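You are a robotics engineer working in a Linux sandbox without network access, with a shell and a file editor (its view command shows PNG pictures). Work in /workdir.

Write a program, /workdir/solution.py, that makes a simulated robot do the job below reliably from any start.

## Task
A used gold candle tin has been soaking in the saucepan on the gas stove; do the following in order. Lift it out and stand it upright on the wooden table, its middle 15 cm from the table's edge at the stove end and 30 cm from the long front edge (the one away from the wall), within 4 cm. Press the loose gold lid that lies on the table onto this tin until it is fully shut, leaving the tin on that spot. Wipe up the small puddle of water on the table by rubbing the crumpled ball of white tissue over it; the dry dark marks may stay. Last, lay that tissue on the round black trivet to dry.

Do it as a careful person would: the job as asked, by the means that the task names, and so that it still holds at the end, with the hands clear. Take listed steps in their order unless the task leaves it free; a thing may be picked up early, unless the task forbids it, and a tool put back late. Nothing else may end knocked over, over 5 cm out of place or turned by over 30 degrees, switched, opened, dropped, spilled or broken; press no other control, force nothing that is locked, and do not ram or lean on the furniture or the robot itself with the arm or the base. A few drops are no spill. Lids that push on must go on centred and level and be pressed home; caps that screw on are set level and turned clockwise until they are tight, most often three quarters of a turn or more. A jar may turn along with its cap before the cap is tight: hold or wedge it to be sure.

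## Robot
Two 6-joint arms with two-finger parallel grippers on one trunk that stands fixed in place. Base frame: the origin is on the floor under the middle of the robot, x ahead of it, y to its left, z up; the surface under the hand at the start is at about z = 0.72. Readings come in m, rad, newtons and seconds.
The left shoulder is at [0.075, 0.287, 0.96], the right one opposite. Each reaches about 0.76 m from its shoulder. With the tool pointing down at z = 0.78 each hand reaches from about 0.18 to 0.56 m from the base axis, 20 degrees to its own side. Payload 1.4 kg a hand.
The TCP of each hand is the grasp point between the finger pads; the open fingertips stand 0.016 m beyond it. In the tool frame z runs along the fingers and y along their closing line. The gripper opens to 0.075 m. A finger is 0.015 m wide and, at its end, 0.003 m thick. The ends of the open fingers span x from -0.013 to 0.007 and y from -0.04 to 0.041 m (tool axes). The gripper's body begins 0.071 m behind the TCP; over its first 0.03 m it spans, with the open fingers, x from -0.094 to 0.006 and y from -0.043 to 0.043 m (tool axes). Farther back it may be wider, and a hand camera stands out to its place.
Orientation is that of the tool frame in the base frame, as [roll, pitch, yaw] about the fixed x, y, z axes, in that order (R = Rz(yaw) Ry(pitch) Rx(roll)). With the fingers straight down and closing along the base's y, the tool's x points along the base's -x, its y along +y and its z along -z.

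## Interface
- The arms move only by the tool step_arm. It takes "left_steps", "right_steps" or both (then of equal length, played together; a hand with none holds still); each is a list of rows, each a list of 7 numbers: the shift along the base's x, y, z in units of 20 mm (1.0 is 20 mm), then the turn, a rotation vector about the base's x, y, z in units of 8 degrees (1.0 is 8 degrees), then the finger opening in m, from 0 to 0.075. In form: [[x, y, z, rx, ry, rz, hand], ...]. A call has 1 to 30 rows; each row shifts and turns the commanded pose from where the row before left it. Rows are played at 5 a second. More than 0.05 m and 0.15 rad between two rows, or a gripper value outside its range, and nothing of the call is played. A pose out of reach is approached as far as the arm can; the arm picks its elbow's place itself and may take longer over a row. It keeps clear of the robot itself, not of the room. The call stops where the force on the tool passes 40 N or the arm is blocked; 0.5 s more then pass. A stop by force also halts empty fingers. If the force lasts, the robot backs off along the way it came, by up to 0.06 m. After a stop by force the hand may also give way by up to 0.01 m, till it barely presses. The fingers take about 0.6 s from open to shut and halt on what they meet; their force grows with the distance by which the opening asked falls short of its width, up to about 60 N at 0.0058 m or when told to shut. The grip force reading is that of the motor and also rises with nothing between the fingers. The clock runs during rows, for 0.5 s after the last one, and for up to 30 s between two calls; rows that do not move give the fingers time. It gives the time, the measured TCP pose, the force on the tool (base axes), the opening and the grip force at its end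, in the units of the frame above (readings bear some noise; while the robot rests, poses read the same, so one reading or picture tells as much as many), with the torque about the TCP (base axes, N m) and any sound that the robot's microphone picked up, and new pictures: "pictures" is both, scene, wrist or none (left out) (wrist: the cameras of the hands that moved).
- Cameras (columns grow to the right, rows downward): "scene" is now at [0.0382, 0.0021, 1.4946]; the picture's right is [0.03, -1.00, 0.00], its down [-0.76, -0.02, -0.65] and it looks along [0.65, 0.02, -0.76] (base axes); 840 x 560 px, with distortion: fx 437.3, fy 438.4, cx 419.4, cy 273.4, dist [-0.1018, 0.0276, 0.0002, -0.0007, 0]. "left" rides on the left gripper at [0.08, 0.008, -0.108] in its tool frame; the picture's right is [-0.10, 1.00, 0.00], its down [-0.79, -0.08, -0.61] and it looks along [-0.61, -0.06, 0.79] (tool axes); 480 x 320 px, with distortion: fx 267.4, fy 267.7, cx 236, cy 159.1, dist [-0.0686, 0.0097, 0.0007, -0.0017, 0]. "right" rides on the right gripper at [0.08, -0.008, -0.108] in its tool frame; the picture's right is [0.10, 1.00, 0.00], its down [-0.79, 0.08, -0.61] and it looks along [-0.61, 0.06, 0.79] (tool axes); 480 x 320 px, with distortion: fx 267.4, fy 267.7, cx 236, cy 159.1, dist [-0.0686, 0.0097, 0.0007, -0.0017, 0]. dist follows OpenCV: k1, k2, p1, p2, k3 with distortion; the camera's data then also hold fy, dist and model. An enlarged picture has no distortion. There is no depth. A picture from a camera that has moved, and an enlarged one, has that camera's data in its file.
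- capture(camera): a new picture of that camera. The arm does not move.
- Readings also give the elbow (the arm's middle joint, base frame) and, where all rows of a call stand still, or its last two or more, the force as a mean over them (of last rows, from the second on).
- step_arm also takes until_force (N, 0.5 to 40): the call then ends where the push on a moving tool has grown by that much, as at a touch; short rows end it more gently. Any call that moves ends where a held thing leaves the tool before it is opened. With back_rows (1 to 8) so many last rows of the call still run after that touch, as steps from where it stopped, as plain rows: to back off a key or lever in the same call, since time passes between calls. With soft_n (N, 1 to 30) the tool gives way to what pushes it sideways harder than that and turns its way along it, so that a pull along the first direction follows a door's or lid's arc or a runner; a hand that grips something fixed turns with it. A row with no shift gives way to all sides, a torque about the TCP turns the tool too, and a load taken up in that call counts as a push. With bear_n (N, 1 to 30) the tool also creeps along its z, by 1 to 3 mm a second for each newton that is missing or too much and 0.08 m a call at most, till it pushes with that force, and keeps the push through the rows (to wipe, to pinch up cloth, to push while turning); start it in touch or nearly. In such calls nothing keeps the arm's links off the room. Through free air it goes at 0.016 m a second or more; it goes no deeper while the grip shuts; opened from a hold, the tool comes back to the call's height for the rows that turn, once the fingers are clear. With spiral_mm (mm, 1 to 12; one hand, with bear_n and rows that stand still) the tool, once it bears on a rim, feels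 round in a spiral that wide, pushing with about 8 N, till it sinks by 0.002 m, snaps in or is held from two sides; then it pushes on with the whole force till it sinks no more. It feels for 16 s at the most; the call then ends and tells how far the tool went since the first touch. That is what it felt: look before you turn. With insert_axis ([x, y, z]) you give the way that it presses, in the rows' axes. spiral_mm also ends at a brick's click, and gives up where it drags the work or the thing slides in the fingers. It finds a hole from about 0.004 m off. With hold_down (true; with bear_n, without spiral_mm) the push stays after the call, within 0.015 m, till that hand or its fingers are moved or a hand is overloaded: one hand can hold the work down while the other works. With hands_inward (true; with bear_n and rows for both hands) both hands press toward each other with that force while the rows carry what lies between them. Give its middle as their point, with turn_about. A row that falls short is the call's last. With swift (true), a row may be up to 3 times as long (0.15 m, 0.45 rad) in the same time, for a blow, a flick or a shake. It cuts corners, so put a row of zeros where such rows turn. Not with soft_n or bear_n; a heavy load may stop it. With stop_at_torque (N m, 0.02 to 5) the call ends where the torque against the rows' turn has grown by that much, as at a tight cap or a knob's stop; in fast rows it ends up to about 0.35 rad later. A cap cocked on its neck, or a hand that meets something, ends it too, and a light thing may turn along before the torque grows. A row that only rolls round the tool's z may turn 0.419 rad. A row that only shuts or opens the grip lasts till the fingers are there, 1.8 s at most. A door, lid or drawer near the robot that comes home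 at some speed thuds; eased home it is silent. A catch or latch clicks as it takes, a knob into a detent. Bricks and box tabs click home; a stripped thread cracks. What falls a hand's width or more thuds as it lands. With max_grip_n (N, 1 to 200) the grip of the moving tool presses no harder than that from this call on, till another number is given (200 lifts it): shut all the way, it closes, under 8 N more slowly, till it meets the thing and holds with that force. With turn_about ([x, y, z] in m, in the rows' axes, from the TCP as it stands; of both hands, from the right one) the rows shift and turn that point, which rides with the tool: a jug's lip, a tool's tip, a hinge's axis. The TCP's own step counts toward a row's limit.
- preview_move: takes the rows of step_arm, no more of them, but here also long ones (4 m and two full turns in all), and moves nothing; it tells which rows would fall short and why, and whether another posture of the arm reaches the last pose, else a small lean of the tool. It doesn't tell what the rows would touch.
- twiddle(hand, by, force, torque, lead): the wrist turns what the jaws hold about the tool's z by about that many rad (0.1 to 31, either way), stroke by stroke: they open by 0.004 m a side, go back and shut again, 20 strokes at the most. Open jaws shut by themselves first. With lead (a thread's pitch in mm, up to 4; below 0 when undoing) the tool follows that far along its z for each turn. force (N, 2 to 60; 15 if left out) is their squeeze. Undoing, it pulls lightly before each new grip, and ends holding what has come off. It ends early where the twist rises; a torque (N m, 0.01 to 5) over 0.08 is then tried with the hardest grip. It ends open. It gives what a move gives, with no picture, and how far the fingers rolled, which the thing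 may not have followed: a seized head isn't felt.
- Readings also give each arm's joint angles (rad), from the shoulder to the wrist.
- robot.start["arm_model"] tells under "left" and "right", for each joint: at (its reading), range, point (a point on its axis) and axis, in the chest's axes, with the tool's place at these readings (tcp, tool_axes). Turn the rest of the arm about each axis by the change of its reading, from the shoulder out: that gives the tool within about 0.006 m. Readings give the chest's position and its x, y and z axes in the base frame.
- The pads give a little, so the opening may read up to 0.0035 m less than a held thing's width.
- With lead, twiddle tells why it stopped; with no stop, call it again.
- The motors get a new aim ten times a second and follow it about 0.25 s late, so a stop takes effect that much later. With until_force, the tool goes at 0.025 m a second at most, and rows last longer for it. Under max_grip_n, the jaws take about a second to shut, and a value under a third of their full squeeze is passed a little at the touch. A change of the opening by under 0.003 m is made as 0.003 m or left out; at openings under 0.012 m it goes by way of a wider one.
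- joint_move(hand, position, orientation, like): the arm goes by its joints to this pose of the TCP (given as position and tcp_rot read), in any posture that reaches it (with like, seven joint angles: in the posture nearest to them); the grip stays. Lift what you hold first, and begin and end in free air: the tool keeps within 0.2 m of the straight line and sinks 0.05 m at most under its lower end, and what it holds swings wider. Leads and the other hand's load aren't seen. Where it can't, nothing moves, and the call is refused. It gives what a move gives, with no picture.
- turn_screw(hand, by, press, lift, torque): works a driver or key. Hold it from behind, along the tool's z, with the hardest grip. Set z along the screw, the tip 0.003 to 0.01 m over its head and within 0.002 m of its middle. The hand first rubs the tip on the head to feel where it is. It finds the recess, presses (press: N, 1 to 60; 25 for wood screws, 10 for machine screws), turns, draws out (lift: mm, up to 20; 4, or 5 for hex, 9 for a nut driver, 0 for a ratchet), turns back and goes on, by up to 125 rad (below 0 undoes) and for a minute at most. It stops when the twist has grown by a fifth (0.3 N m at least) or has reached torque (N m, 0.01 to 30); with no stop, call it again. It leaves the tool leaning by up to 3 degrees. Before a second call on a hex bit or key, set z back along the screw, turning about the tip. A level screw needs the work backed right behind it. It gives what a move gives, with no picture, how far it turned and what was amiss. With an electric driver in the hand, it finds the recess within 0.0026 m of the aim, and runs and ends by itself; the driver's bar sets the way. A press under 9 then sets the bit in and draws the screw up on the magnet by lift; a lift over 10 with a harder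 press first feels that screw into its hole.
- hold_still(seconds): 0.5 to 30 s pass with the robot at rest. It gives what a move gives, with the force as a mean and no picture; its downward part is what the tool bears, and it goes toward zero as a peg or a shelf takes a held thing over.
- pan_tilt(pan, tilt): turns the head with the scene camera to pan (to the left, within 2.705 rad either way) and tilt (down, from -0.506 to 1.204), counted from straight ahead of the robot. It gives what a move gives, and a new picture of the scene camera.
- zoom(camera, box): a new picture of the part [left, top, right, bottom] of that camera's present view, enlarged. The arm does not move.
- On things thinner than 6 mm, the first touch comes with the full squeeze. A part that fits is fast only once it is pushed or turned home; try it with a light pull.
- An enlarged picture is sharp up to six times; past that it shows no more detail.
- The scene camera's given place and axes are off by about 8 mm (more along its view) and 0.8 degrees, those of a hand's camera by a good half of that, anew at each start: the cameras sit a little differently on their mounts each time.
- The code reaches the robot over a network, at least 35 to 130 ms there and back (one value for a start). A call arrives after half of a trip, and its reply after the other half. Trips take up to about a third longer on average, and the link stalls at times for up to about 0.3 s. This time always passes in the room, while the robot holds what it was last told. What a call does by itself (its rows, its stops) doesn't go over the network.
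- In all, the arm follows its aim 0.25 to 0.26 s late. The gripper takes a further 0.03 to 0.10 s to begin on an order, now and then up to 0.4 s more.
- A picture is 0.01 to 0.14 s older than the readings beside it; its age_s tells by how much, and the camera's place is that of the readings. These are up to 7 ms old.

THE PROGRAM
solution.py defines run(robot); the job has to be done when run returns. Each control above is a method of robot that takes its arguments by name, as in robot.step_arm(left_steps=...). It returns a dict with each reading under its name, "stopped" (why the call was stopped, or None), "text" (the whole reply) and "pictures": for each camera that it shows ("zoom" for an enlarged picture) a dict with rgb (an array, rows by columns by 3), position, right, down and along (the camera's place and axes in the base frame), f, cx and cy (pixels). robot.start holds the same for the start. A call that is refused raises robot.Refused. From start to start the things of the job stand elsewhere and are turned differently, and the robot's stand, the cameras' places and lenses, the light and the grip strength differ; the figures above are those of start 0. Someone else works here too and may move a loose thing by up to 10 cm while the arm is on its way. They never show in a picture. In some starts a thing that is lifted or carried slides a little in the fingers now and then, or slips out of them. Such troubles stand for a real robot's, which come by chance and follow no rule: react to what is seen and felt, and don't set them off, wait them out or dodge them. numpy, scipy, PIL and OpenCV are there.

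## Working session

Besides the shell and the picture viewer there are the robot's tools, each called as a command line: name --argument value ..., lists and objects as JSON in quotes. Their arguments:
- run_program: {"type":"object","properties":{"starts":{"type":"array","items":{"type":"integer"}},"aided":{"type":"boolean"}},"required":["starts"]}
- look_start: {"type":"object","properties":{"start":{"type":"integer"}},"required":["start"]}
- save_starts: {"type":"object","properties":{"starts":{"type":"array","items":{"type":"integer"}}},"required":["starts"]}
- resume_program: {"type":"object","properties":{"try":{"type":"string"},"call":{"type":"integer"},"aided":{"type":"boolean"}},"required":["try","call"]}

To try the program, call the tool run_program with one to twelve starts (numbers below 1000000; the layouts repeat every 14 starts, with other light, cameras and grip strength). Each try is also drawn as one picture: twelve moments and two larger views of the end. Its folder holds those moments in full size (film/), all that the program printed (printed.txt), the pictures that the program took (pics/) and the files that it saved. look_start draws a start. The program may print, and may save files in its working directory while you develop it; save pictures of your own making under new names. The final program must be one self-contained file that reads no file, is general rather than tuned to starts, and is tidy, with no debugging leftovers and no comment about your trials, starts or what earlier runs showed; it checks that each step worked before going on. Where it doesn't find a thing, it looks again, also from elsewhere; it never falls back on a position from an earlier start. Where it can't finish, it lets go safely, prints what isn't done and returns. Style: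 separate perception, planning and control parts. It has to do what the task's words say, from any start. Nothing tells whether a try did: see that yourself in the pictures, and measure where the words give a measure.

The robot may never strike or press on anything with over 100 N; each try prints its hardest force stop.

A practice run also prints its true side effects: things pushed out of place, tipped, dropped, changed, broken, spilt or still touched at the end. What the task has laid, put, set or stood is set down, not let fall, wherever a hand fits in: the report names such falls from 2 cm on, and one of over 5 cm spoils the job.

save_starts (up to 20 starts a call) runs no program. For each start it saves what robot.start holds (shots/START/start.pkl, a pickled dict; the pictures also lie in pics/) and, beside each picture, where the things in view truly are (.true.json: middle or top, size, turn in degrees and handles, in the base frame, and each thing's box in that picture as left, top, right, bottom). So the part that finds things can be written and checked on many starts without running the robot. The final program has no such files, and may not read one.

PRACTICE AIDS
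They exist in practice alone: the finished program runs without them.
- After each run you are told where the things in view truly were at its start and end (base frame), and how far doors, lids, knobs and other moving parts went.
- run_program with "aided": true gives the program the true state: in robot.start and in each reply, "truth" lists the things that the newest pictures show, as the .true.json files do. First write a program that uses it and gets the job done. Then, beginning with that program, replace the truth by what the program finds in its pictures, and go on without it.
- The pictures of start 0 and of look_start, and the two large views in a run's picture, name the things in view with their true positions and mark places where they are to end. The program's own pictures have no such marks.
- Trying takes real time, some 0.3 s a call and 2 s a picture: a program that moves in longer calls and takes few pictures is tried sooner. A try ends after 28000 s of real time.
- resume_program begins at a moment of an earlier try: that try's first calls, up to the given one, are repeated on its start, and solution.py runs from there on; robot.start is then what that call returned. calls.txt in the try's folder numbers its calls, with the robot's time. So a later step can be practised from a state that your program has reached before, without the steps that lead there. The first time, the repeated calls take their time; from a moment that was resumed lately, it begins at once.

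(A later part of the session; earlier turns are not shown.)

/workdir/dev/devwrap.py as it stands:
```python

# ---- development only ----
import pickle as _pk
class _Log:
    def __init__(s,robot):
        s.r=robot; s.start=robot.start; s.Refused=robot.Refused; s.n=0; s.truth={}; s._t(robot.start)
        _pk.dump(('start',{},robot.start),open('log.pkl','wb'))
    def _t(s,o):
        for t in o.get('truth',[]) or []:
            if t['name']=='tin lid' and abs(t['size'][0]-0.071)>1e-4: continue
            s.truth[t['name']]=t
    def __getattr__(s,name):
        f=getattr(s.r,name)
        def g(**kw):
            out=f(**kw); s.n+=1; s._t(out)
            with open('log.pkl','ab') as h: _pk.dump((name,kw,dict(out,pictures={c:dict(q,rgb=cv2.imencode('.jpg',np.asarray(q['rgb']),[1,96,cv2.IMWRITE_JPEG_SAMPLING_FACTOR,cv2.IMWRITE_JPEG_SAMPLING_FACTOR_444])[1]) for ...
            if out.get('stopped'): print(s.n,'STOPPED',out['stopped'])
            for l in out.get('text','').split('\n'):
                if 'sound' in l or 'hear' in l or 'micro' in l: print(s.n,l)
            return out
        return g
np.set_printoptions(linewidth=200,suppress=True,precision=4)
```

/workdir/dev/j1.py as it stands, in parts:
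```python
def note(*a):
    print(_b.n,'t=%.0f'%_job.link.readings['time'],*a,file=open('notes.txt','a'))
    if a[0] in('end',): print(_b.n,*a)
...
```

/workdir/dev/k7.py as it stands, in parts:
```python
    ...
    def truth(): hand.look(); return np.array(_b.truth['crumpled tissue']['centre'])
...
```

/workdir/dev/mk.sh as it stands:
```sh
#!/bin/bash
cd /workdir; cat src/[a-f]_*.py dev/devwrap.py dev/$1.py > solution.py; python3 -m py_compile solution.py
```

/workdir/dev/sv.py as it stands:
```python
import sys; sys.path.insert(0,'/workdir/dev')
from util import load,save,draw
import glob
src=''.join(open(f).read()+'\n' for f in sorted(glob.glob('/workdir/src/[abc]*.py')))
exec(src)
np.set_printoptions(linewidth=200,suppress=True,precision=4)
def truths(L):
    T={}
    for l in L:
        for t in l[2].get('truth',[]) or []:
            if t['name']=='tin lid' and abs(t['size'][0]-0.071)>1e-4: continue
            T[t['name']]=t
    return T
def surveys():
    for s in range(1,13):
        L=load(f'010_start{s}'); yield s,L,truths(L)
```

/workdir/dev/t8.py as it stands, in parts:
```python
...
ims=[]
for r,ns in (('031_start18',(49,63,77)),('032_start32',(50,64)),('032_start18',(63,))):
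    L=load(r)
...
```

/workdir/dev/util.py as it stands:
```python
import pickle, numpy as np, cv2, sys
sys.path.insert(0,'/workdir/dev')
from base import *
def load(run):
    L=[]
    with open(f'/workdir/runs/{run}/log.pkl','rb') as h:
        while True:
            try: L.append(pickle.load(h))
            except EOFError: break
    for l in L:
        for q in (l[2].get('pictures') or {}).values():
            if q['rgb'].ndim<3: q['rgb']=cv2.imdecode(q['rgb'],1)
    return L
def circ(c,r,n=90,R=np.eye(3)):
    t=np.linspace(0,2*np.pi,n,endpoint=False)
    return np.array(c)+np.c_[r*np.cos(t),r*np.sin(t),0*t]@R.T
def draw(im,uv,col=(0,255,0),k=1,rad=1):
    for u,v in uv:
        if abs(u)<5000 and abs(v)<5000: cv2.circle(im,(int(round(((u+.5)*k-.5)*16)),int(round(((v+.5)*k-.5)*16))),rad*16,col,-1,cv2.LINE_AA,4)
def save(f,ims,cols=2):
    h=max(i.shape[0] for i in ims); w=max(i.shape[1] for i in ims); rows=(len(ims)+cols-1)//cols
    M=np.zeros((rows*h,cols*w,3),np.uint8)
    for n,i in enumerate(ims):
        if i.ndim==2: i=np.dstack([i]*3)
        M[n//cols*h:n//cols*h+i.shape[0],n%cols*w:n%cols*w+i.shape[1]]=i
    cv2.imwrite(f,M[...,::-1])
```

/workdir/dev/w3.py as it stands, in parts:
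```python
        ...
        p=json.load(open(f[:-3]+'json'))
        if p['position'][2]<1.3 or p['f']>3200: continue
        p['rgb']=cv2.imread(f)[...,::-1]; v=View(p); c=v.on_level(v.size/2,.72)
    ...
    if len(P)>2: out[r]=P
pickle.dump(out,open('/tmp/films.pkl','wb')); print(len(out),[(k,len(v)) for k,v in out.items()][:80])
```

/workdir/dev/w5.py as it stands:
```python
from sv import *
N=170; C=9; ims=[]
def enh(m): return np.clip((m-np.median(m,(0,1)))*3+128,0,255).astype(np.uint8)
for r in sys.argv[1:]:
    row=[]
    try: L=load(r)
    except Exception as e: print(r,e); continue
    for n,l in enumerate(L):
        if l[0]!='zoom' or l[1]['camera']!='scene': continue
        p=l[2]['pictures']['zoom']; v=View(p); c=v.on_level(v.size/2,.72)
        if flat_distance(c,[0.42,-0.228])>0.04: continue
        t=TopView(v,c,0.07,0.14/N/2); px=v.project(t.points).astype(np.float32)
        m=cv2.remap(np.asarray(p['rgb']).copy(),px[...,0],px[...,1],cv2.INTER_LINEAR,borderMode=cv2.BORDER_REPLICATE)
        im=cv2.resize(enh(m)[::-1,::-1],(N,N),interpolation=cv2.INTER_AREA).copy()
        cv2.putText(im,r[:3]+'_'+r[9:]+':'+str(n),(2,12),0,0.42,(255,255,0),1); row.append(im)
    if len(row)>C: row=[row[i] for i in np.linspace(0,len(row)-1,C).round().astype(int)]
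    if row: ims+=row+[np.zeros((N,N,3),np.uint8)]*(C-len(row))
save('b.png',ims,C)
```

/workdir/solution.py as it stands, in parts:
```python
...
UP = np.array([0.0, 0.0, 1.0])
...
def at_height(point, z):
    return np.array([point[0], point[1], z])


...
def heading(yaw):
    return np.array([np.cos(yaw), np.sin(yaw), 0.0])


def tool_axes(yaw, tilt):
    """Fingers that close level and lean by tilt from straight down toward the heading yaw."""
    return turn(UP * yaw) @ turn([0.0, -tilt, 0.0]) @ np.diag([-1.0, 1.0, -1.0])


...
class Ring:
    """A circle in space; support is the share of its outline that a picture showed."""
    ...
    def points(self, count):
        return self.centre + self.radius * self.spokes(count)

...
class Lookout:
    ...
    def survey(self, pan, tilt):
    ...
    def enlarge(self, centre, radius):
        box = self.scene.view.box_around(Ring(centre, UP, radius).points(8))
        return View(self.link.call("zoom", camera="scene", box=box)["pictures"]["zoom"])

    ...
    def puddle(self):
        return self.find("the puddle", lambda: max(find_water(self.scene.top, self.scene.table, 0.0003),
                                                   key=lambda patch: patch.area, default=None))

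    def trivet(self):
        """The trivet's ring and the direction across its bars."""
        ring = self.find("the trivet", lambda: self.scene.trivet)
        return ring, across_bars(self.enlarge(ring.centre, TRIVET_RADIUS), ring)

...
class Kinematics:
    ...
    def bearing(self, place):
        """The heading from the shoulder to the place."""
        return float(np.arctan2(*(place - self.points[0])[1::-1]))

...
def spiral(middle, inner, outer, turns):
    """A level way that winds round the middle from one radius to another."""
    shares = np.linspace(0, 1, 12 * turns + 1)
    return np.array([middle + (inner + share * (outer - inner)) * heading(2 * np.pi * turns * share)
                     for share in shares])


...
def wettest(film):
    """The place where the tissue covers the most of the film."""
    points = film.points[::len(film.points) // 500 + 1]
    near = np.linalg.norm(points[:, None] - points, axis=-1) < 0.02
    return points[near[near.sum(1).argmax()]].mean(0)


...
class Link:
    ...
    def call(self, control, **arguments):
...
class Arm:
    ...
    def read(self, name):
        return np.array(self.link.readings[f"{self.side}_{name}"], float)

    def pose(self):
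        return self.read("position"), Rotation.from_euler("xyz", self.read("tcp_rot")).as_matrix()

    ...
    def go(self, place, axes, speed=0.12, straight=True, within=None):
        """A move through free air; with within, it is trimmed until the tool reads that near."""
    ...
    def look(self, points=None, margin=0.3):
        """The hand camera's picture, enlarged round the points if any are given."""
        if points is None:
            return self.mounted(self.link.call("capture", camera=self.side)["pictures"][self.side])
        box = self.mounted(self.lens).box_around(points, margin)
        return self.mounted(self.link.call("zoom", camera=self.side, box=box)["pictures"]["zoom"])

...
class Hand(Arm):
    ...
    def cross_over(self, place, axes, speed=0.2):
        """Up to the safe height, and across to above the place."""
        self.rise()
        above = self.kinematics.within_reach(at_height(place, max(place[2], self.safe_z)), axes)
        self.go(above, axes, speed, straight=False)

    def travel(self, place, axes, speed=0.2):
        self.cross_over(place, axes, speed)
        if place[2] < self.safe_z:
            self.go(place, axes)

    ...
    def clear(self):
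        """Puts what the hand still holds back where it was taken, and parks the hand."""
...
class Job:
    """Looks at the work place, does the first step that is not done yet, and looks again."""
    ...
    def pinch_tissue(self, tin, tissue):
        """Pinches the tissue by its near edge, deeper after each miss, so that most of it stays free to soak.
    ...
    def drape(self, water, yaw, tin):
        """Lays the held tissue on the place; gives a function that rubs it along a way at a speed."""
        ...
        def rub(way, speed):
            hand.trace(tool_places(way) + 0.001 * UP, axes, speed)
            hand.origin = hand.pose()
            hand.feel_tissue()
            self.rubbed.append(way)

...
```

```bash
cd /workdir/dev; for r in 029_start18 035_start32 036_start32 037_start32 038_start18 038_start32 027_start32 ; do echo == $r $(cat ../runs/$r/notes.txt 2>/dev/null | grep film | awk '{printf "%s %s %s|", $2,$(NF-1),$NF}'); done; for r in 035_start32 036_start32 037_start32 038_start18; do echo "== $r"; tail -9 ../runs/$r/solution.py | cut -c1-240; done; python3 w5.py 029_start18 033_start32 035_start32 036_start32 037_start32 038_start18 038_start32
```

```text
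== 029_start18 t=96 W 14.0|t=121 W 12.0|t=150 D 12.2|t=176 W 12.3|
== 035_start32 t=151 begin 13.2|t=268 after 11.9|
== 036_start32 t=151 begin 13.2|t=180 smear0 15.9|t=199 smear1 23.8|
== 037_start32 t=151 begin 13.3|t=186 drag0 13.9|t=221 drag1 8.1|
== 038_start18 t=121 of 12.0|t=162 of 12.0|t=202 of 12.0|t=242 of 12.0|t=280 of 12.0|t=317 of 12.0|t=354 of 12.0|
== 038_start32 t=144 of 12.3|t=183 of 12.3|t=224 of 12.3|t=265 of 12.3|t=304 of 12.3|t=341 of 12.3|
== 027_start32 t=105 0 8.0|t=128 1 7.8|t=152 2 4.5|t=176 3 5.4|
== 035_start32
    hand.travel(P+0.06*UP+0.035*H,axes); hand.go(P,axes,0.04); hand.fingers(0.03); hand.lift(0.06); peek('free')
    for k in range(2): job.link.call('hold_still',seconds=25); peek(f'free{k}')
    hand.fingers(0.012); T=np.array(_b.truth['crumpled tissue']['centre']); note('T',T-C)
    for d in ((0,0),(0.012,0),(-0.012,0)):
        hand.go(at_height(T,0.75)+d[0]*H-axes@[0,0,0.016],axes,0.05); hand.go(at_height(T,0.722)+d[0]*H-axes@[0,0,0.016],axes,0.02)
        hand.play([hand.bearing_aim(hand.joints(),-6*UP)]*25); peek(f'press{d}'); note('z',hand.pose()[0]); hand.relax(); hand.lift(0.03)
    hand.fingers(0.06); T=np.array(_b.truth['crumpled tissue']['centre'])
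    hand.go(at_height(T,0.75)-0.015*H-axes@TIP,axes,0.05); hand.go(at_height(T,0.72)-0.015*H-axes@TIP,axes,0.03); hand.fingers(0.0); note('gap',hand.gap())
    film('after')
== 036_start32
        hand.cross_over(W + 0.16 * heading(yaw - 1.2), axes); f=lo.film(W,tin); note('film',tag,round(f.area*1e4,1)); peek(tag); return f
    hand.fingers(0.0,max_grip_n=15)
    f=lo.film(W,tin); note('film','begin',round(f.area*1e4,1))
    for k,(rad,turns,v) in enumerate(((0.055,4,0.05),(0.06,4,0.12))):
        if f.area<0.1e-4: break
        C=wettest(f)+hand.offset; P=C-0.03*H-axes@TIP; M=W+hand.offset-0.02*H-axes@TIP
        hand.travel(P+0.06*UP+0.035*H,axes); hand.go(P,axes,0.04)
        hand.trace(spiral(M,rad,turns)+0.001*UP,axes,v); tissue_truth(hand,W+hand.offset); peek(f'end{k}')
        f=film(f'smear{k}')
== 037_start32
    f=lo.film(W-0.04*H,tin); note('film','begin',round(f.area*1e4,1))
    C=wettest(f)+hand.offset; P=C-0.025*H-axes@TIP
    hand.travel(P+0.06*UP+0.035*H,axes); hand.go(P+0.002*UP,axes,0.04); job.link.call('hold_still',seconds=5)
    hand.trace([P-0.11*H+0.001*UP],axes,0.007); tissue_truth(hand,W+hand.offset)
    f=film('drag0')
    C=wettest(f)+hand.offset; P=C-0.025*H-axes@TIP; note('second',(C-W)@H,(C-W)@S)
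    hand.travel(P+0.06*UP+0.035*H,axes); hand.go(P+0.002*UP,axes,0.04); job.link.call('hold_still',seconds=5)
    hand.trace([P-0.03*H-0.06*S+0.001*UP],axes,0.004); tissue_truth(hand,W+hand.offset)
    f=film('drag1')
== 038_start18
    global _b,_job,SOAK
    _b=_Log(robot); job=_job=Job(_b); start=int(os.getcwd().split('start')[-1])
    hand=job.right; job.left.clear(); hand.clear(); lo=job.lookout; lo.survey(*lo.HEAD_POSES[0])
    tissue=lo.tissue(lo.scene.table.spot); job.trivet,_=lo.trivet()
    hand.offset=at_height(np.array(_b.truth['crumpled tissue']['centre'])-tissue.centre,-0.006)
    tin=Ring(lo.scene.table.spot+0.056*UP,UP,0.036)
    SOAK=[(0.004,0.008,3,0.006),(0.008,0.018,3,0.008)] if start==32 else [(0.004,0.017,7,0.015)]
    job.lay_tissue=lambda:None
    job.wipe(tin,tissue)
```

View /workdir/dev/b.png

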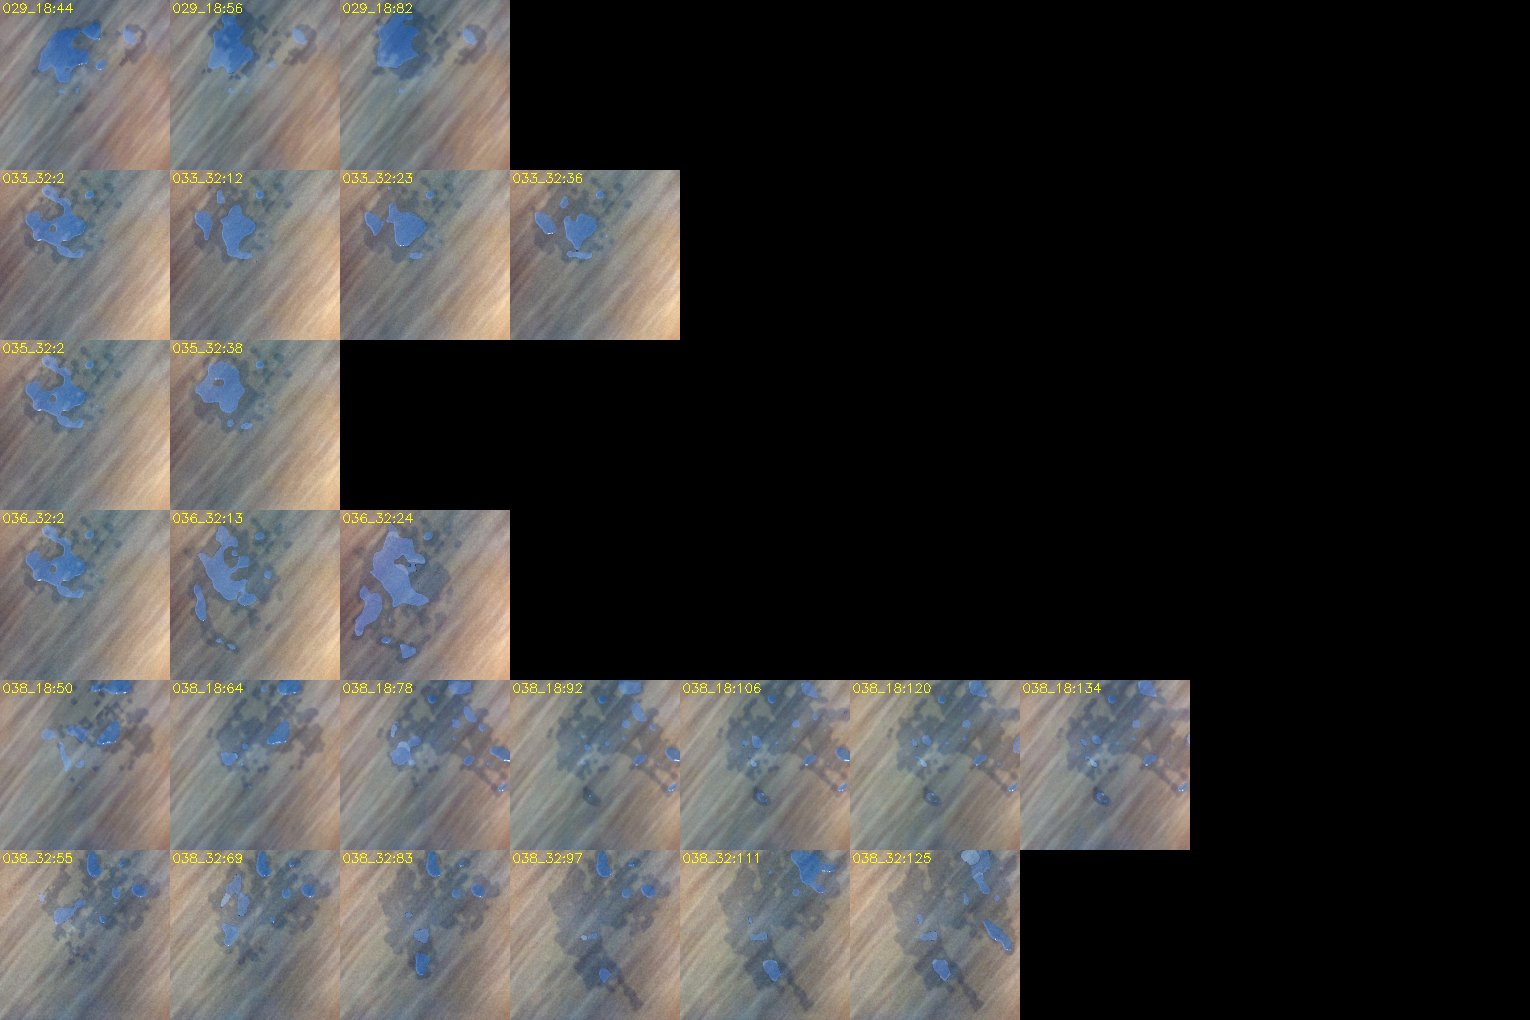

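```bash
cd /workdir/dev; cat > w6.py <<'E'
from sv import *
import pickle
D=pickle.load(open('/tmp/films.pkl','rb')); ims=[]
def t(m):
    l=np.log(cv2.GaussianBlur(m.astype(np.float32),(0,0),0.8)+1); return l-np.median(np.r_[l[:40].reshape(-1,3),l[:,:40].reshape(-1,3)],0)
for r in ('055_start32','055_start18'):
    P=D[r]; a=t(P[0][1])
    for k in (1,3,6,11):
        d=t(P[k][1])-a; im=np.clip(160+d*500,0,255).astype(np.uint8).copy(); cv2.putText(im,f'{r} {k}',(2,14),0,0.5,(255,255,0),1); ims.append(im)
save('b.png',ims,4)
E
python3 w6.py; grep film ../runs/055_start32/notes.txt | cut -c1-60
```

```text
26 t=43 film 13.1 of 12.1 share 0.99 drops 13.1
56 t=142 film 13.1 of 12.1 share 0.31 drops 13.1
70 t=183 film 10.7 of 12.1 share 0.27 drops 6.5
84 t=223 film 13.7 of 12.1 share 0.25 drops 6.7
98 t=264 film 13.7 of 12.1 share 0.21 drops 8.3
112 t=305 film 17.3 of 12.1 share 0.18 drops 11.7
126 t=344 film 19.2 of 12.1 share 0.14 drops 13.4
140 t=386 film 16.2 of 12.1 share 0.03 drops 12.4
154 t=427 film 11.9 of 12.1 share 0.07 drops 10.7
168 t=467 film 13.0 of 12.1 share 0.09 drops 8.5
182 t=508 film 15.0 of 12.1 share 0.12 drops 8.9
196 t=549 film 17.6 of 12.1 share 0.12 drops 13.4
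```

View /workdir/dev/b.png

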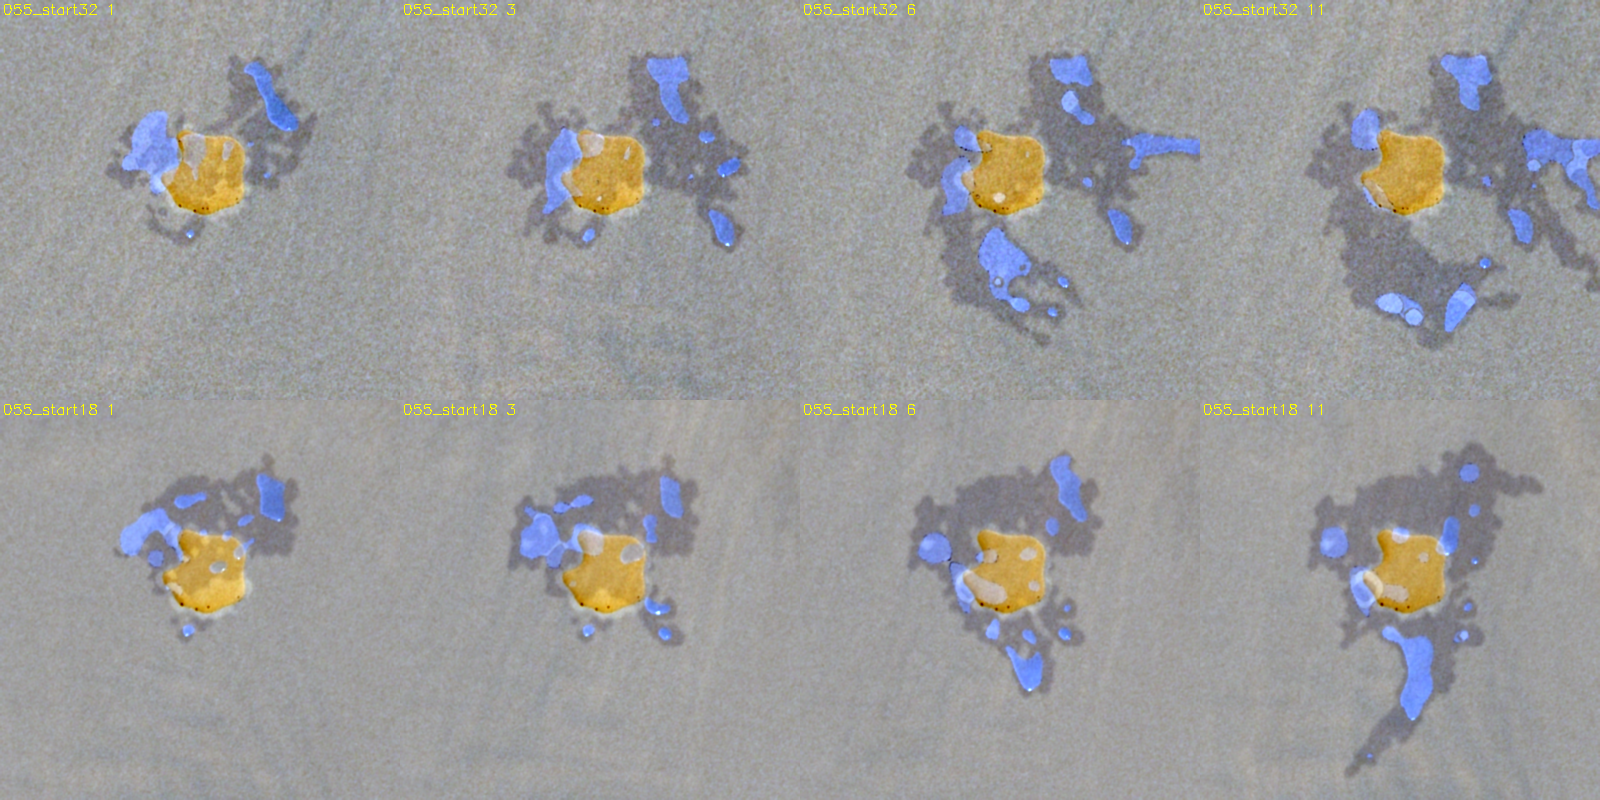

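```bash
cd /workdir/dev; cat ../runs/058_start18/notes.txt; grep -h "gap\|film" ../runs/032_start32/notes.txt ../runs/049_start18/notes.txt ../runs/056_start18/notes.txt; cat > w7.py <<'E'
from sv import *
for r in ('012_start0','013_start0','034_start32','049_start18','055_start18'):
    L=load(r); print(r,[(n,l[2]['right_finger_gap'],l[2]['right_grip_force'],l[2]['left_grip_force']) for n,l in enumerate(L) if 'right_finger_gap' in l[2] and l[2]['right_finger_gap']<0.02][::12][:8])
E
python3 w7.py; cat ../runs/049_start18/calls.txt | sed -n 18,60p | tr '\n' ';'; head -12 ../runs/049_start18/notes.txt
```

```text
13 t=132 gap 0.0028 8.1
18 t=149 gap 0.0028 7.8
22 t=153 film squeezed 10.8
31 t=172 press [-0.0021 -0.0003  0.0013] [ 0.4 -0.7 23.4]
40 t=182 film pressed 10.7
28 t=52 gap 0.0019 5.1
47 t=102 gap 0.0019 5.2
50 t=106 film rub0 14.2
64 t=132 film rub1 13.2
68 t=137 gap 0.0011 52.0
73 t=148 film squeezed 13.2
28 t=42 film dry 12.7
49 t=90 film soak 11.8
76 t=144 gap 0.0028 0.0028
81 t=148 film press0 6.7
108 t=192 gap 0.0028 0.0028
113 t=196 film press1 6.3
125 t=224 film after 7.4
24 t=149 film pushed 11.3
33 t=166 gap 0.0136 0.0
46 t=206 film loose 14.1
012_start0 [(10, 0.0025, 20.0, 0.0), (28, 0.0025, 20.3, 0.0)]
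013_start0 [(0, 0.0025, 20.2, 0.0), (13, 0.0025, 20.2, 0.0), (27, 0.0025, 20.5, 0.0), (41, 0.0025, 19.9, 0.0), (53, 0.0025, 19.6, 0.0), (67, 0.0025, 20.3, 0.1), (79, 0.0025, 20.3, 0.0), (93, 0.0025, 19.9, 0.1)]
034_start32 [(0, 0.0011, 52.4, 0.0), (19, 0.0015, 17.9, 37.5)]
049_start18 [(22, 0.001, 51.9, 0.2), (39, 0.001, 51.7, 0.1), (59, 0.0136, 0.2, 0.1), (84, 0.0028, 17.8, 0.1), (115, 0.0028, 20.2, 0.1)]
055_start18 [(23, 0.0016, 17.5, 0.0), (38, 0.0016, 18.2, 0.1), (52, 0.0016, 17.6, 0.1), (69, 0.0016, 17.4, 0.0), (86, 0.0016, 17.2, 0.1), (102, 0.0016, 17.4, 0.1), (120, 0.0016, 17.5, 0.0), (136, 0.0016, 17.2, 0.0)]
18 26.8 s step_arm;19 28.0 s step_arm;20 29.2 s step_arm;21 30.1 s step_arm;22 36.1 s step_arm;23 38.1 s step_arm;24 39.9 s step_arm;25 42.1 s step_arm;26 42.2 s zoom;27 42.4 s capture;28 42.5 s zoom;29 44.6 s step_arm;30 46.2 s step_arm;31 48.8 s step_arm;32 50.0 s step_arm;33 51.2 s step_arm;34 52.5 s step_arm;35 54.1 s step_arm;36 54.9 s step_arm;37 55.0 s capture;38 55.1 s capture;39 61.8 s step_arm;40 68.4 s step_arm;41 75.1 s step_arm;42 81.7 s step_arm;43 86.1 s step_arm;44 86.2 s capture;45 88.5 s step_arm;46 90.5 s step_arm;47 90.6 s zoom;48 90.7 s capture;49 90.8 s zoom;50 92.9 s step_arm;51 94.2 s step_arm;52 97.2 s step_arm;53 97.3 s capture;54 98.9 s step_arm;55 100.7 s step_arm;56 102.8 s step_arm;57 102.9 s capture;58 104.1 s step_arm;59 106.4 s step_arm;60 113.6 s step_arm;8 t=13 plan [34.     15.4276] edge [-0.0276 -0.0076 -0.    ] offset [ 0.0204 -0.0153 -0.006 ]
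11 t=20   tissue seen [-5.4 -2.9]
13 t=21   tissue seen [-4.6  0. ]
22 t=36   pinched [ 0.6344 -0.164   0.733 ] [ 6.2  3.2 -8.2] 0.001
28 t=42 film dry 12.7
38 t=55     tissue-tcp [ 34. -10.  -8.] -aim [  7. -11.   9.] open 0.48 z 0.735 0.001
38 t=55   rub [4. 0. 0.] [16. -0.  0.] lead [ 30. -19.   0.] offset [ 0.0204 -0.0153 -0.0021]
44 t=86     tissue-tcp [ 31.  -6. -11.] -aim [ 5. 11.  9.] open 0.41 z 0.738 0.001
49 t=90 film soak 11.8
53 t=97     tissue-tcp [30. -7. -8.] -aim [ 4. -7. 12.] open 0.29 z 0.7383 0.001
62 t=122 bear None [ 0.462  -0.2167  0.7363] [-4.1 -1.7  6.1]
63 t=122     tissue-tcp [  0.  -3. -11.] -aim [  9. -22.   7.] open 0.37 z 0.7363 0.0138
```

```bash
cd /workdir/dev; cat > w8.py <<'E'
from sv import *
ims=[]
for r in sys.argv[1:]:
    L=load(r); out=[]; row=[]; t=0; T=None
    for n,l in enumerate(L):
        t=l[2].get('time',t)
        if l[0]!='zoom' or l[1]['camera']!='scene': continue
        T=[x for x in l[2].get('truth',[]) if x['name']=='crumpled tissue']
        p=l[2]['pictures']['zoom']; rgb=np.asarray(p['rgb']).astype(np.float32); b=cv2.GaussianBlur(rgb,(0,0),1.5)
        m=(b[...,2]>0.85*b[...,0])&(b.min(-1)>95); m=ndimage.binary_opening(m,iterations=5); lab,k=ndimage.label(m)
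        if not k or p['f']<2600: continue
        m=lab==np.bincount(lab[lab>0]).argmax()
        if m.sum()<6000: continue
        g=np.percentile(b[...,1][m],[50,90,98]); out.append(f'{n}:t{t:.0f} {g.round().astype(int)}')
        c=np.array(ndimage.center_of_mass(m)); im=cv2.resize(cv2.getRectSubPix(rgb.astype(np.uint8),(360,360),(c[1],c[0])),(130,130)).copy(); cv2.putText(im,f'{r[:3]}:{n} {g[2]:.0f}',(2,12),0,0.42,(255,255,0),1); row.append(im)
    print(r,' '.join(out)); row=row[:12]; ims+=row+[np.zeros((130,130,3),np.uint8)]*(12-len(row))
save('b.png',ims,12)
E
python3 w8.py 017_start0 018_start0 029_start32 049_start32 029_start18 049_start18
```

```text
017_start0 
018_start0 
029_start32 5:t11 [194 215 219] 67:t127 [183 217 223]
049_start32 5:t10 [194 215 219] 27:t44 [207 217 221] 48:t92 [166 182 194] 60:t120 [149 169 174] 72:t149 [158 172 177] 84:t177 [156 172 176]
029_start18 5:t11 [201 222 227] 70:t150 [165 175 178] 96:t199 [149 172 177]
049_start18 5:t10 [201 223 227] 26:t42 [196 230 232] 47:t90 [167 181 186]
```

View /workdir/dev/b.png

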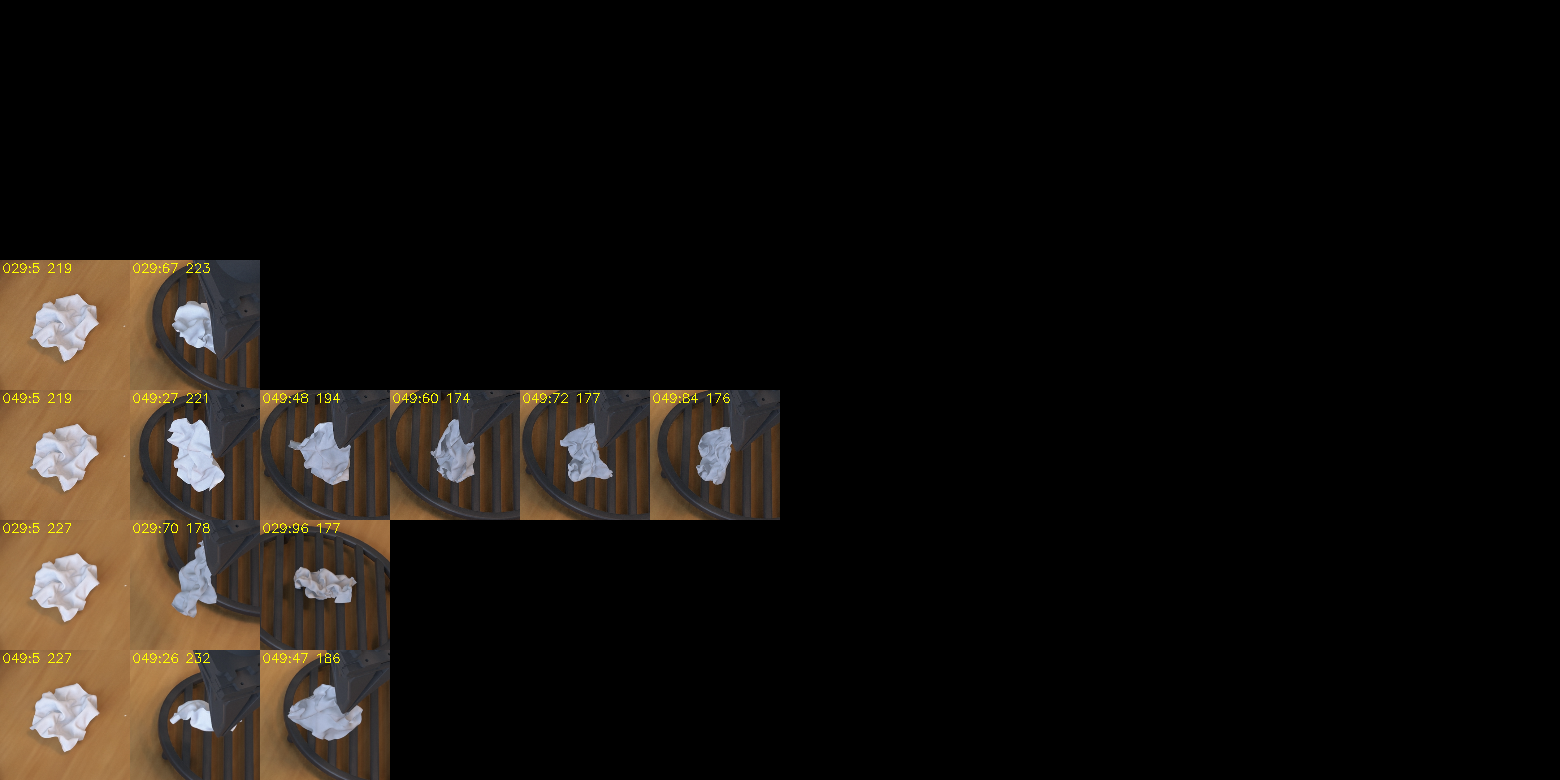

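```bash
cd /workdir/dev; cat > w9.py <<'E'
from sv import *
ims=[]
for r,ns in (('031_start18',(12,50)),('032_start18',(64,)),('034_start32',(4,6)),('036_start32',(25,))):
    L=load(r)
    for n in ns:
        p=L[n][2]['pictures']['zoom']; im=np.asarray(p['rgb']); print(r,n,im.shape,p['position'],p['f'])
        im=cv2.resize(im,(520,int(520*im.shape[0]/im.shape[1]))).astype(np.float32); im=np.clip((im-np.median(im,(0,1)))*2+128,0,255).astype(np.uint8); cv2.putText(im,f'{r}:{n}',(2,14),0,0.5,(255,255,0),1); ims.append(im)
save('b.png',ims,3)
E
python3 w9.py
```

```text
031_start18 12 (320, 480, 3) [0.2259 0.0693 0.7538] 1373.8
031_start18 50 (320, 480, 3) [0.2259 0.0692 0.7538] 1373.8
032_start18 64 (320, 480, 3) [0.2272 0.0688 0.7525] 1351.8
034_start32 4 (320, 480, 3) [ 0.3357 -0.0523  0.7648] 952.0
034_start32 6 (320, 480, 3) [ 0.3376 -0.055   0.7511] 940.2
036_start32 25 (320, 480, 3) [0.2313 0.0583 0.7519] 1371.1
```

View /workdir/dev/b.png

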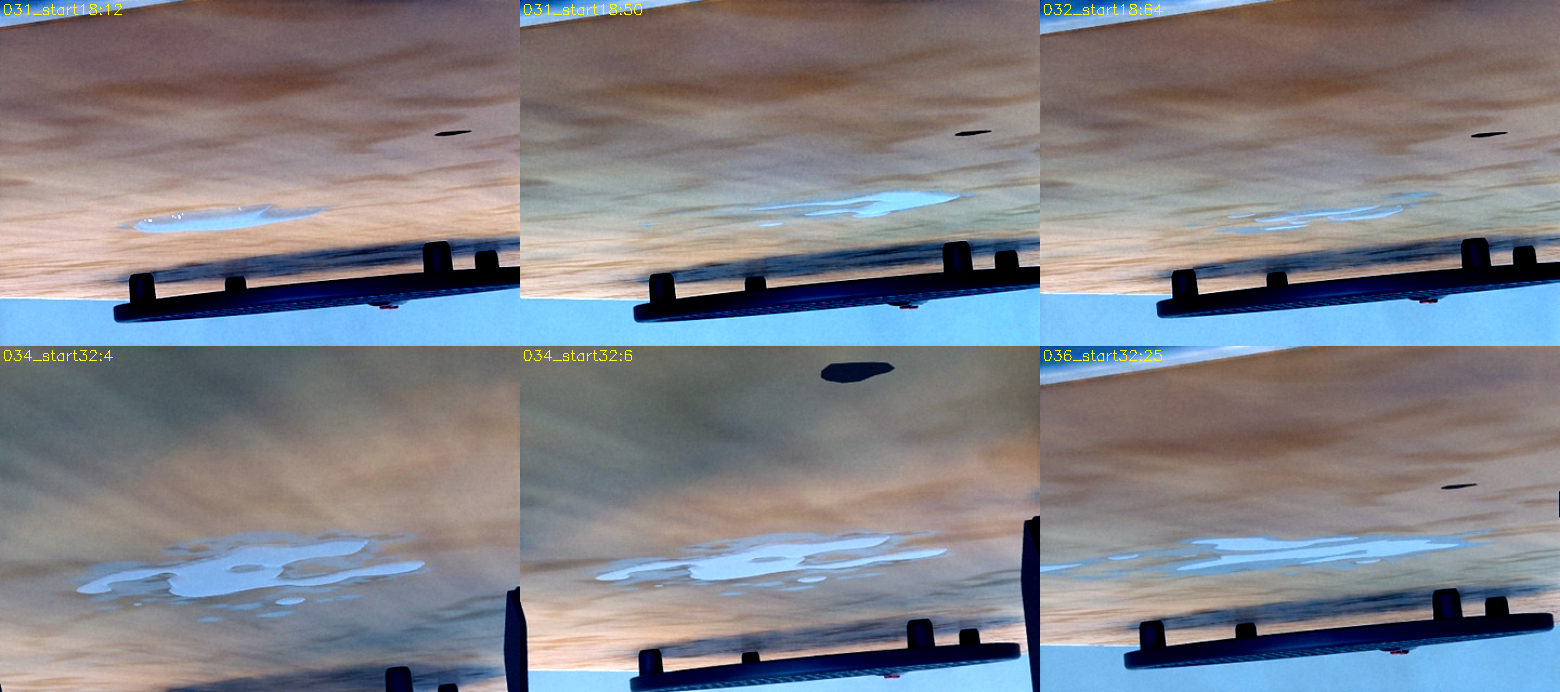

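```bash
cd /workdir/dev; sed -e "s/p\['f'\]<2600/p['f']<1500/; s/m.sum()<6000/m.sum()<0.0004*p['f']**2/; s/^save.*//" w8.py > w8b.py; python3 w8b.py 029_start18 049_start18 050_start18 051_start18 056_start18 058_start18 049_start32 024_start32 025_start32; sed -n 1195,1268p ../solution.py | grep -n -A8 "def feel_tissue"; grep -n -A32 "def wipe" ../src/f_job.py | grep "note(\|truth("
```

```text
029_start18 5:t11 [201 222 227] 70:t150 [165 175 178] 85:t180 [146 164 169] 96:t199 [149 172 177]
049_start18 5:t10 [201 223 227] 26:t42 [196 230 232] 47:t90 [167 181 186]
050_start18 22:t175 [147 164 169] 41:t222 [150 166 171]
051_start18 34:t251 [109 122 127]
056_start18 24:t149 [141 164 169] 46:t206 [138 161 167]
058_start18 40:t182 [118 133 138]
049_start32 5:t10 [194 215 219] 27:t44 [207 217 221] 48:t92 [166 182 194] 60:t120 [149 169 174] 72:t149 [158 172 177] 84:t177 [156 172 176] 108:t210 [145 165 173] 120:t237 [142 166 172]
024_start32 4:t9 [138 157 213] 37:t60 [208 227 231]
2:    def feel_tissue(self):
3-        if not 0.0003 < self.gap() < 0.006:
4-            raise Setback("the tissue is not between the fingers")
5-
6-    def approach(self, kind, seen, yaw, tilt, lean=0.08):
7-        """Goes to look at a thing that the scene camera saw, and gives its ring."""
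8-        axes = tool_axes(yaw, tilt)
9-        self.travel(seen.centre - STANDOFF * axes[:, 2], axes)
10-        ring = self.sight(kind, seen, 0.035, lean, 0.45)
365-            note("film", round(film.area * 1e4, 1), "of", round(self.puddle.area * 1e4, 1), "share", round(film.share_of(self.puddle), 2), "drops", round(drops.area * 1e4, 1))Traceback (most recent call last):
  File "/workdir/dev/w8b.py", line 4, in <module>
    L=load(r); out=[]; row=[]; t=0; T=None
  File "/workdir/dev/util.py", line 6, in load
    with open(f'/workdir/runs/{run}/log.pkl','rb') as h:
         ~~~~^^^^^^^^^^^^^^^^^^^^^^^^^^^^^^^^^^^^^
FileNotFoundError: [Errno 2] No such file or directory: '/workdir/runs/025_start32/log.pkl'
```

```bash
cd /workdir; cp solution.py /workdir/dev/final_8ecc.py.txt; cat > dev/k8.py <<'E'
exec(open('/workdir/dev/j1.py').read())
import os
def run(robot):
    global _b,_job
    _b=_Log(robot); job=_job=Job(_b); start=int(os.getcwd().split('start')[-1]); r=np.radians
    hand,eye=job.right,job.left; eye.clear(); hand.clear(); lo=job.lookout; lo.survey(*lo.HEAD_POSES[0])
    tissue=lo.tissue(lo.scene.table.spot); job.trivet,_=lo.trivet(); job.puddle=lo.puddle(); W=job.puddle.centre
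    hand.offset=at_height(np.array(_b.truth['crumpled tissue']['centre'])-tissue.centre,-0.006)
    tin=Ring(np.array([0.6,0.1,0.77]),UP,0.03)
    ey=eye.kinematics.bearing(W); yaw=hand.kinematics.bearing(W); axes=tool_axes(yaw,r(12))
    eye.travel(W-0.2*heading(ey)+0.04*UP,tool_axes(ey,r(52))); eye.go(W-0.2*heading(ey)+0.028*UP,tool_axes(ey,r(52)))
    job.pinch_tissue(tin,tissue)
    def film(tag):
        hand.cross_over(W+0.2*heading(yaw-1.1),axes); lo.enlarge(hand.pose()[0]-hand.offset-0.04*UP,0.06); f=lo.film(W,tin)
        eye.look(Ring(W+0.01*UP,UP,0.05).points(8),0.2); note('film',tag,round(f.area*1e4,1)); return f
    def hold(s):
        for _ in range(s//30): job.link.call('hold_still',seconds=30)
    f=film('dry')
    for k in range(7):
        if f.area<0.1e-4: break
        C=W if k==0 else wettest(f); rub=job.drape(C,yaw,tin)
        if start==18:
            rub(spiral(C,0.004,0.005,6) if k==0 else spiral(C,0.012,0.002,3),0.004); hold(30)
        else:
            job.rubbed.append(C[None]); hold(60)
        f=film(k)
E
dev/mk.sh k8
```

```text
(no output)
```

run_program --starts '[18,32]' --aided true

```text
start 18: the program ran to its end; ended at 649 s after 169 calls; force stops 0; side effects: tissue wad is still touched; picture: runs/060_start18/film.png
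truly, at the start (base frame, m): used tin middle [0.389, 0.234, 0.775], turned -45.0 degrees; table middle top [0.601, -0.177, 0.72], turned -45.0 degrees; crumpled tissue middle [0.658, -0.156, 0.729], its own corners [[0.613, -0.15, 0.726], [0.663, -0.19, 0.72], [0.699, -0.158, 0.72], [0.656, -0.124, 0.721]], 61% lying open; trivet top [0.601, -0.442, 0.738], turned -17.0 degrees; saucepan middle [0.431, 0.176, 0.785], turned -57.0 degrees; gas knob middle [0.272, 0.213, 0.644], turned to -0.0 degrees (shut 0.0, open -120.0); tin lid middle [0.58, -0.042, 0.726], turned -45.0 degrees; pen cap middle [0.623, 0.198, 0.724], turned -108.0 degrees; bottle cap middle [0.691, 0.158, 0.772], turned -37.0 degrees; tin lid middle [0.677, 0.226, 0.769], turned -47.0 degrees; tin lid middle [0.704, 0.104, 0.769], turned -51.0 degrees; fineliner pen middle [0.66, 0.188, 0.724], turned -108.0 degrees; oil bottle middle [0.691, 0.158, 0.749], turned -37.0 degrees; candle tin middle [0.677, 0.226, 0.747], turned -47.0 degrees; tin lid middle [0.701, 0.036, 0.751], turned -43.0 degrees; bottle cap middle [0.716, 0.165, 0.772], turned 75.0 degrees
truly, at the end (base frame, m): used tin middle [0.389, 0.234, 0.775], turned -45.0 degrees; table middle top [0.601, -0.177, 0.72], turned -45.0 degrees; crumpled tissue middle [0.558, -0.358, 0.801], its own corners [[0.551, -0.362, 0.84], [0.547, -0.359, 0.789], [0.567, -0.364, 0.774], [0.56, -0.335, 0.801]], 15% lying open; trivet top [0.601, -0.442, 0.738], turned -17.0 degrees; trivet middle [0.601, -0.442, 0.729], turned -17.0 degrees; gas knob middle [0.272, 0.213, 0.644], turned to -0.0 degrees (shut 0.0, open -120.0); saucepan middle [0.431, 0.176, 0.785], turned -57.0 degrees; tin lid middle [0.58, -0.042, 0.726], turned -45.0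 degrees; lighter middle [0.69, -0.062, 0.726], turned -15.0 degrees; scale power button middle [0.842, -0.195, 0.744], slid to -0.0 (shut 0.0, open 0.001); scale tare button middle [0.855, -0.205, 0.744], slid to -0.0 (shut 0.0, open 0.001); thermometer power button middle [0.793, -0.65, 0.738], slid to -0.0 (shut 0.0, open 0.001); pen cap middle [0.623, 0.198, 0.724], turned -108.0 degrees; paper tissue middle [0.921, -0.334, 0.72], its own corners [[0.861, -0.374, 0.72], [0.958, -0.396, 0.72], [0.981, -0.293, 0.72], [0.883, -0.271, 0.72]], 100% lying open; candle tin middle [0.701, 0.036, 0.738], turned -43.0 degrees; tin lid middle [0.701, 0.036, 0.751], turned -43.0 degrees
truly, parts that move: gas knob turns from 0 (shut) to -120 (open) degrees: -0 at the start, -0 to -0 on the way, -0 at the end; scale power button slides from 0 (shut) to 1 (open) mm: -0 at the start, -0 to -0 on the way, -0 at the end; scale tare button slides from 0 (shut) to 1 (open) mm: -0 at the start, -0 to -0 on the way, -0 at the end; lighter button slides from 0 (shut) to 4 (open) mm: -0 at the start, -0 to -0 on the way, -0 at the end; thermometer power button slides from 0 (shut) to 1 (open) mm: -0 at the start, -0 to -0 on the way, -0 at the end; notebook cover turns from 0 (shut) to 178 (open) degrees: -0 at the start, -0 to -0 on the way, -0 at the end

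start 32: the program ran to its end; ended at 569 s after 121 calls; force stops 0; side effects: tissue wad is still touched; picture: runs/060_start32/film.png
truly, at the start (base frame, m): used tin middle [0.389, 0.233, 0.775], turned -45.0 degrees; table middle top [0.601, -0.177, 0.72], turned -45.0 degrees; crumpled tissue middle [0.658, -0.157, 0.729], its own corners [[0.613, -0.15, 0.726], [0.663, -0.19, 0.72], [0.699, -0.158, 0.72], [0.656, -0.124, 0.721]], 61% lying open; trivet top [0.6, -0.442, 0.738], turned -18.0 degrees; saucepan middle [0.431, 0.176, 0.785], turned -57.0 degrees; gas knob middle [0.272, 0.213, 0.644], turned to -0.0 degrees (shut 0.0, open -120.0); tin lid middle [0.58, -0.042, 0.726], turned -45.0 degrees
truly, at the end (base frame, m): used tin middle [0.389, 0.233, 0.775], turned -45.0 degrees; table middle top [0.601, -0.177, 0.72], turned -45.0 degrees; crumpled tissue middle [0.551, -0.378, 0.801], its own corners [[0.545, -0.378, 0.843], [0.521, -0.367, 0.788], [0.552, -0.384, 0.773], [0.572, -0.362, 0.799]], 19% lying open; trivet top [0.6, -0.442, 0.738], turned -18.0 degrees; trivet middle [0.6, -0.442, 0.729], turned -18.0 degrees; gas knob middle [0.272, 0.213, 0.644], turned to -0.0 degrees (shut 0.0, open -120.0); tin lid middle [0.58, -0.042, 0.726], turned -45.0 degrees; saucepan middle [0.431, 0.176, 0.785], turned -57.0 degrees; lighter middle [0.69, -0.062, 0.726], turned -15.0 degrees; thermometer power button middle [0.793, -0.651, 0.738], slid to -0.0 (shut 0.0, open 0.001); pen cap middle [0.623, 0.198, 0.724], turned -108.0 degrees; candle tin middle [0.701, 0.035, 0.738], turned -43.0 degrees; tin lid middle [0.701, 0.035, 0.751], turned -43.0 degrees; paper tissue middle [0.921, -0.334, 0.72], its own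 corners [[0.86, -0.375, 0.72], [0.958, -0.396, 0.72], [0.981, -0.293, 0.72], [0.883, -0.271, 0.72]], 100% lying open; probe thermometer middle [0.847, -0.704, 0.728], turned -44.0 degrees; notebook cover middle [0.939, -0.39, 0.726], turned to -0.0 degrees (shut 0.0, open 178.0)
truly, parts that move: gas knob turns from 0 (shut) to -120 (open) degrees: -0 at the start, -0 to -0 on the way, -0 at the end; scale power button slides from 0 (shut) to 1 (open) mm: -0 at the start, -0 to -0 on the way, -0 at the end; notebook cover turns from 0 (shut) to 178 (open) degrees: -0 at the start, -0 to -0 on the way, -0 at the end; thermometer power button slides from 0 (shut) to 1 (open) mm: -0 at the start, -0 to -0 on the way, -0 at the end
```

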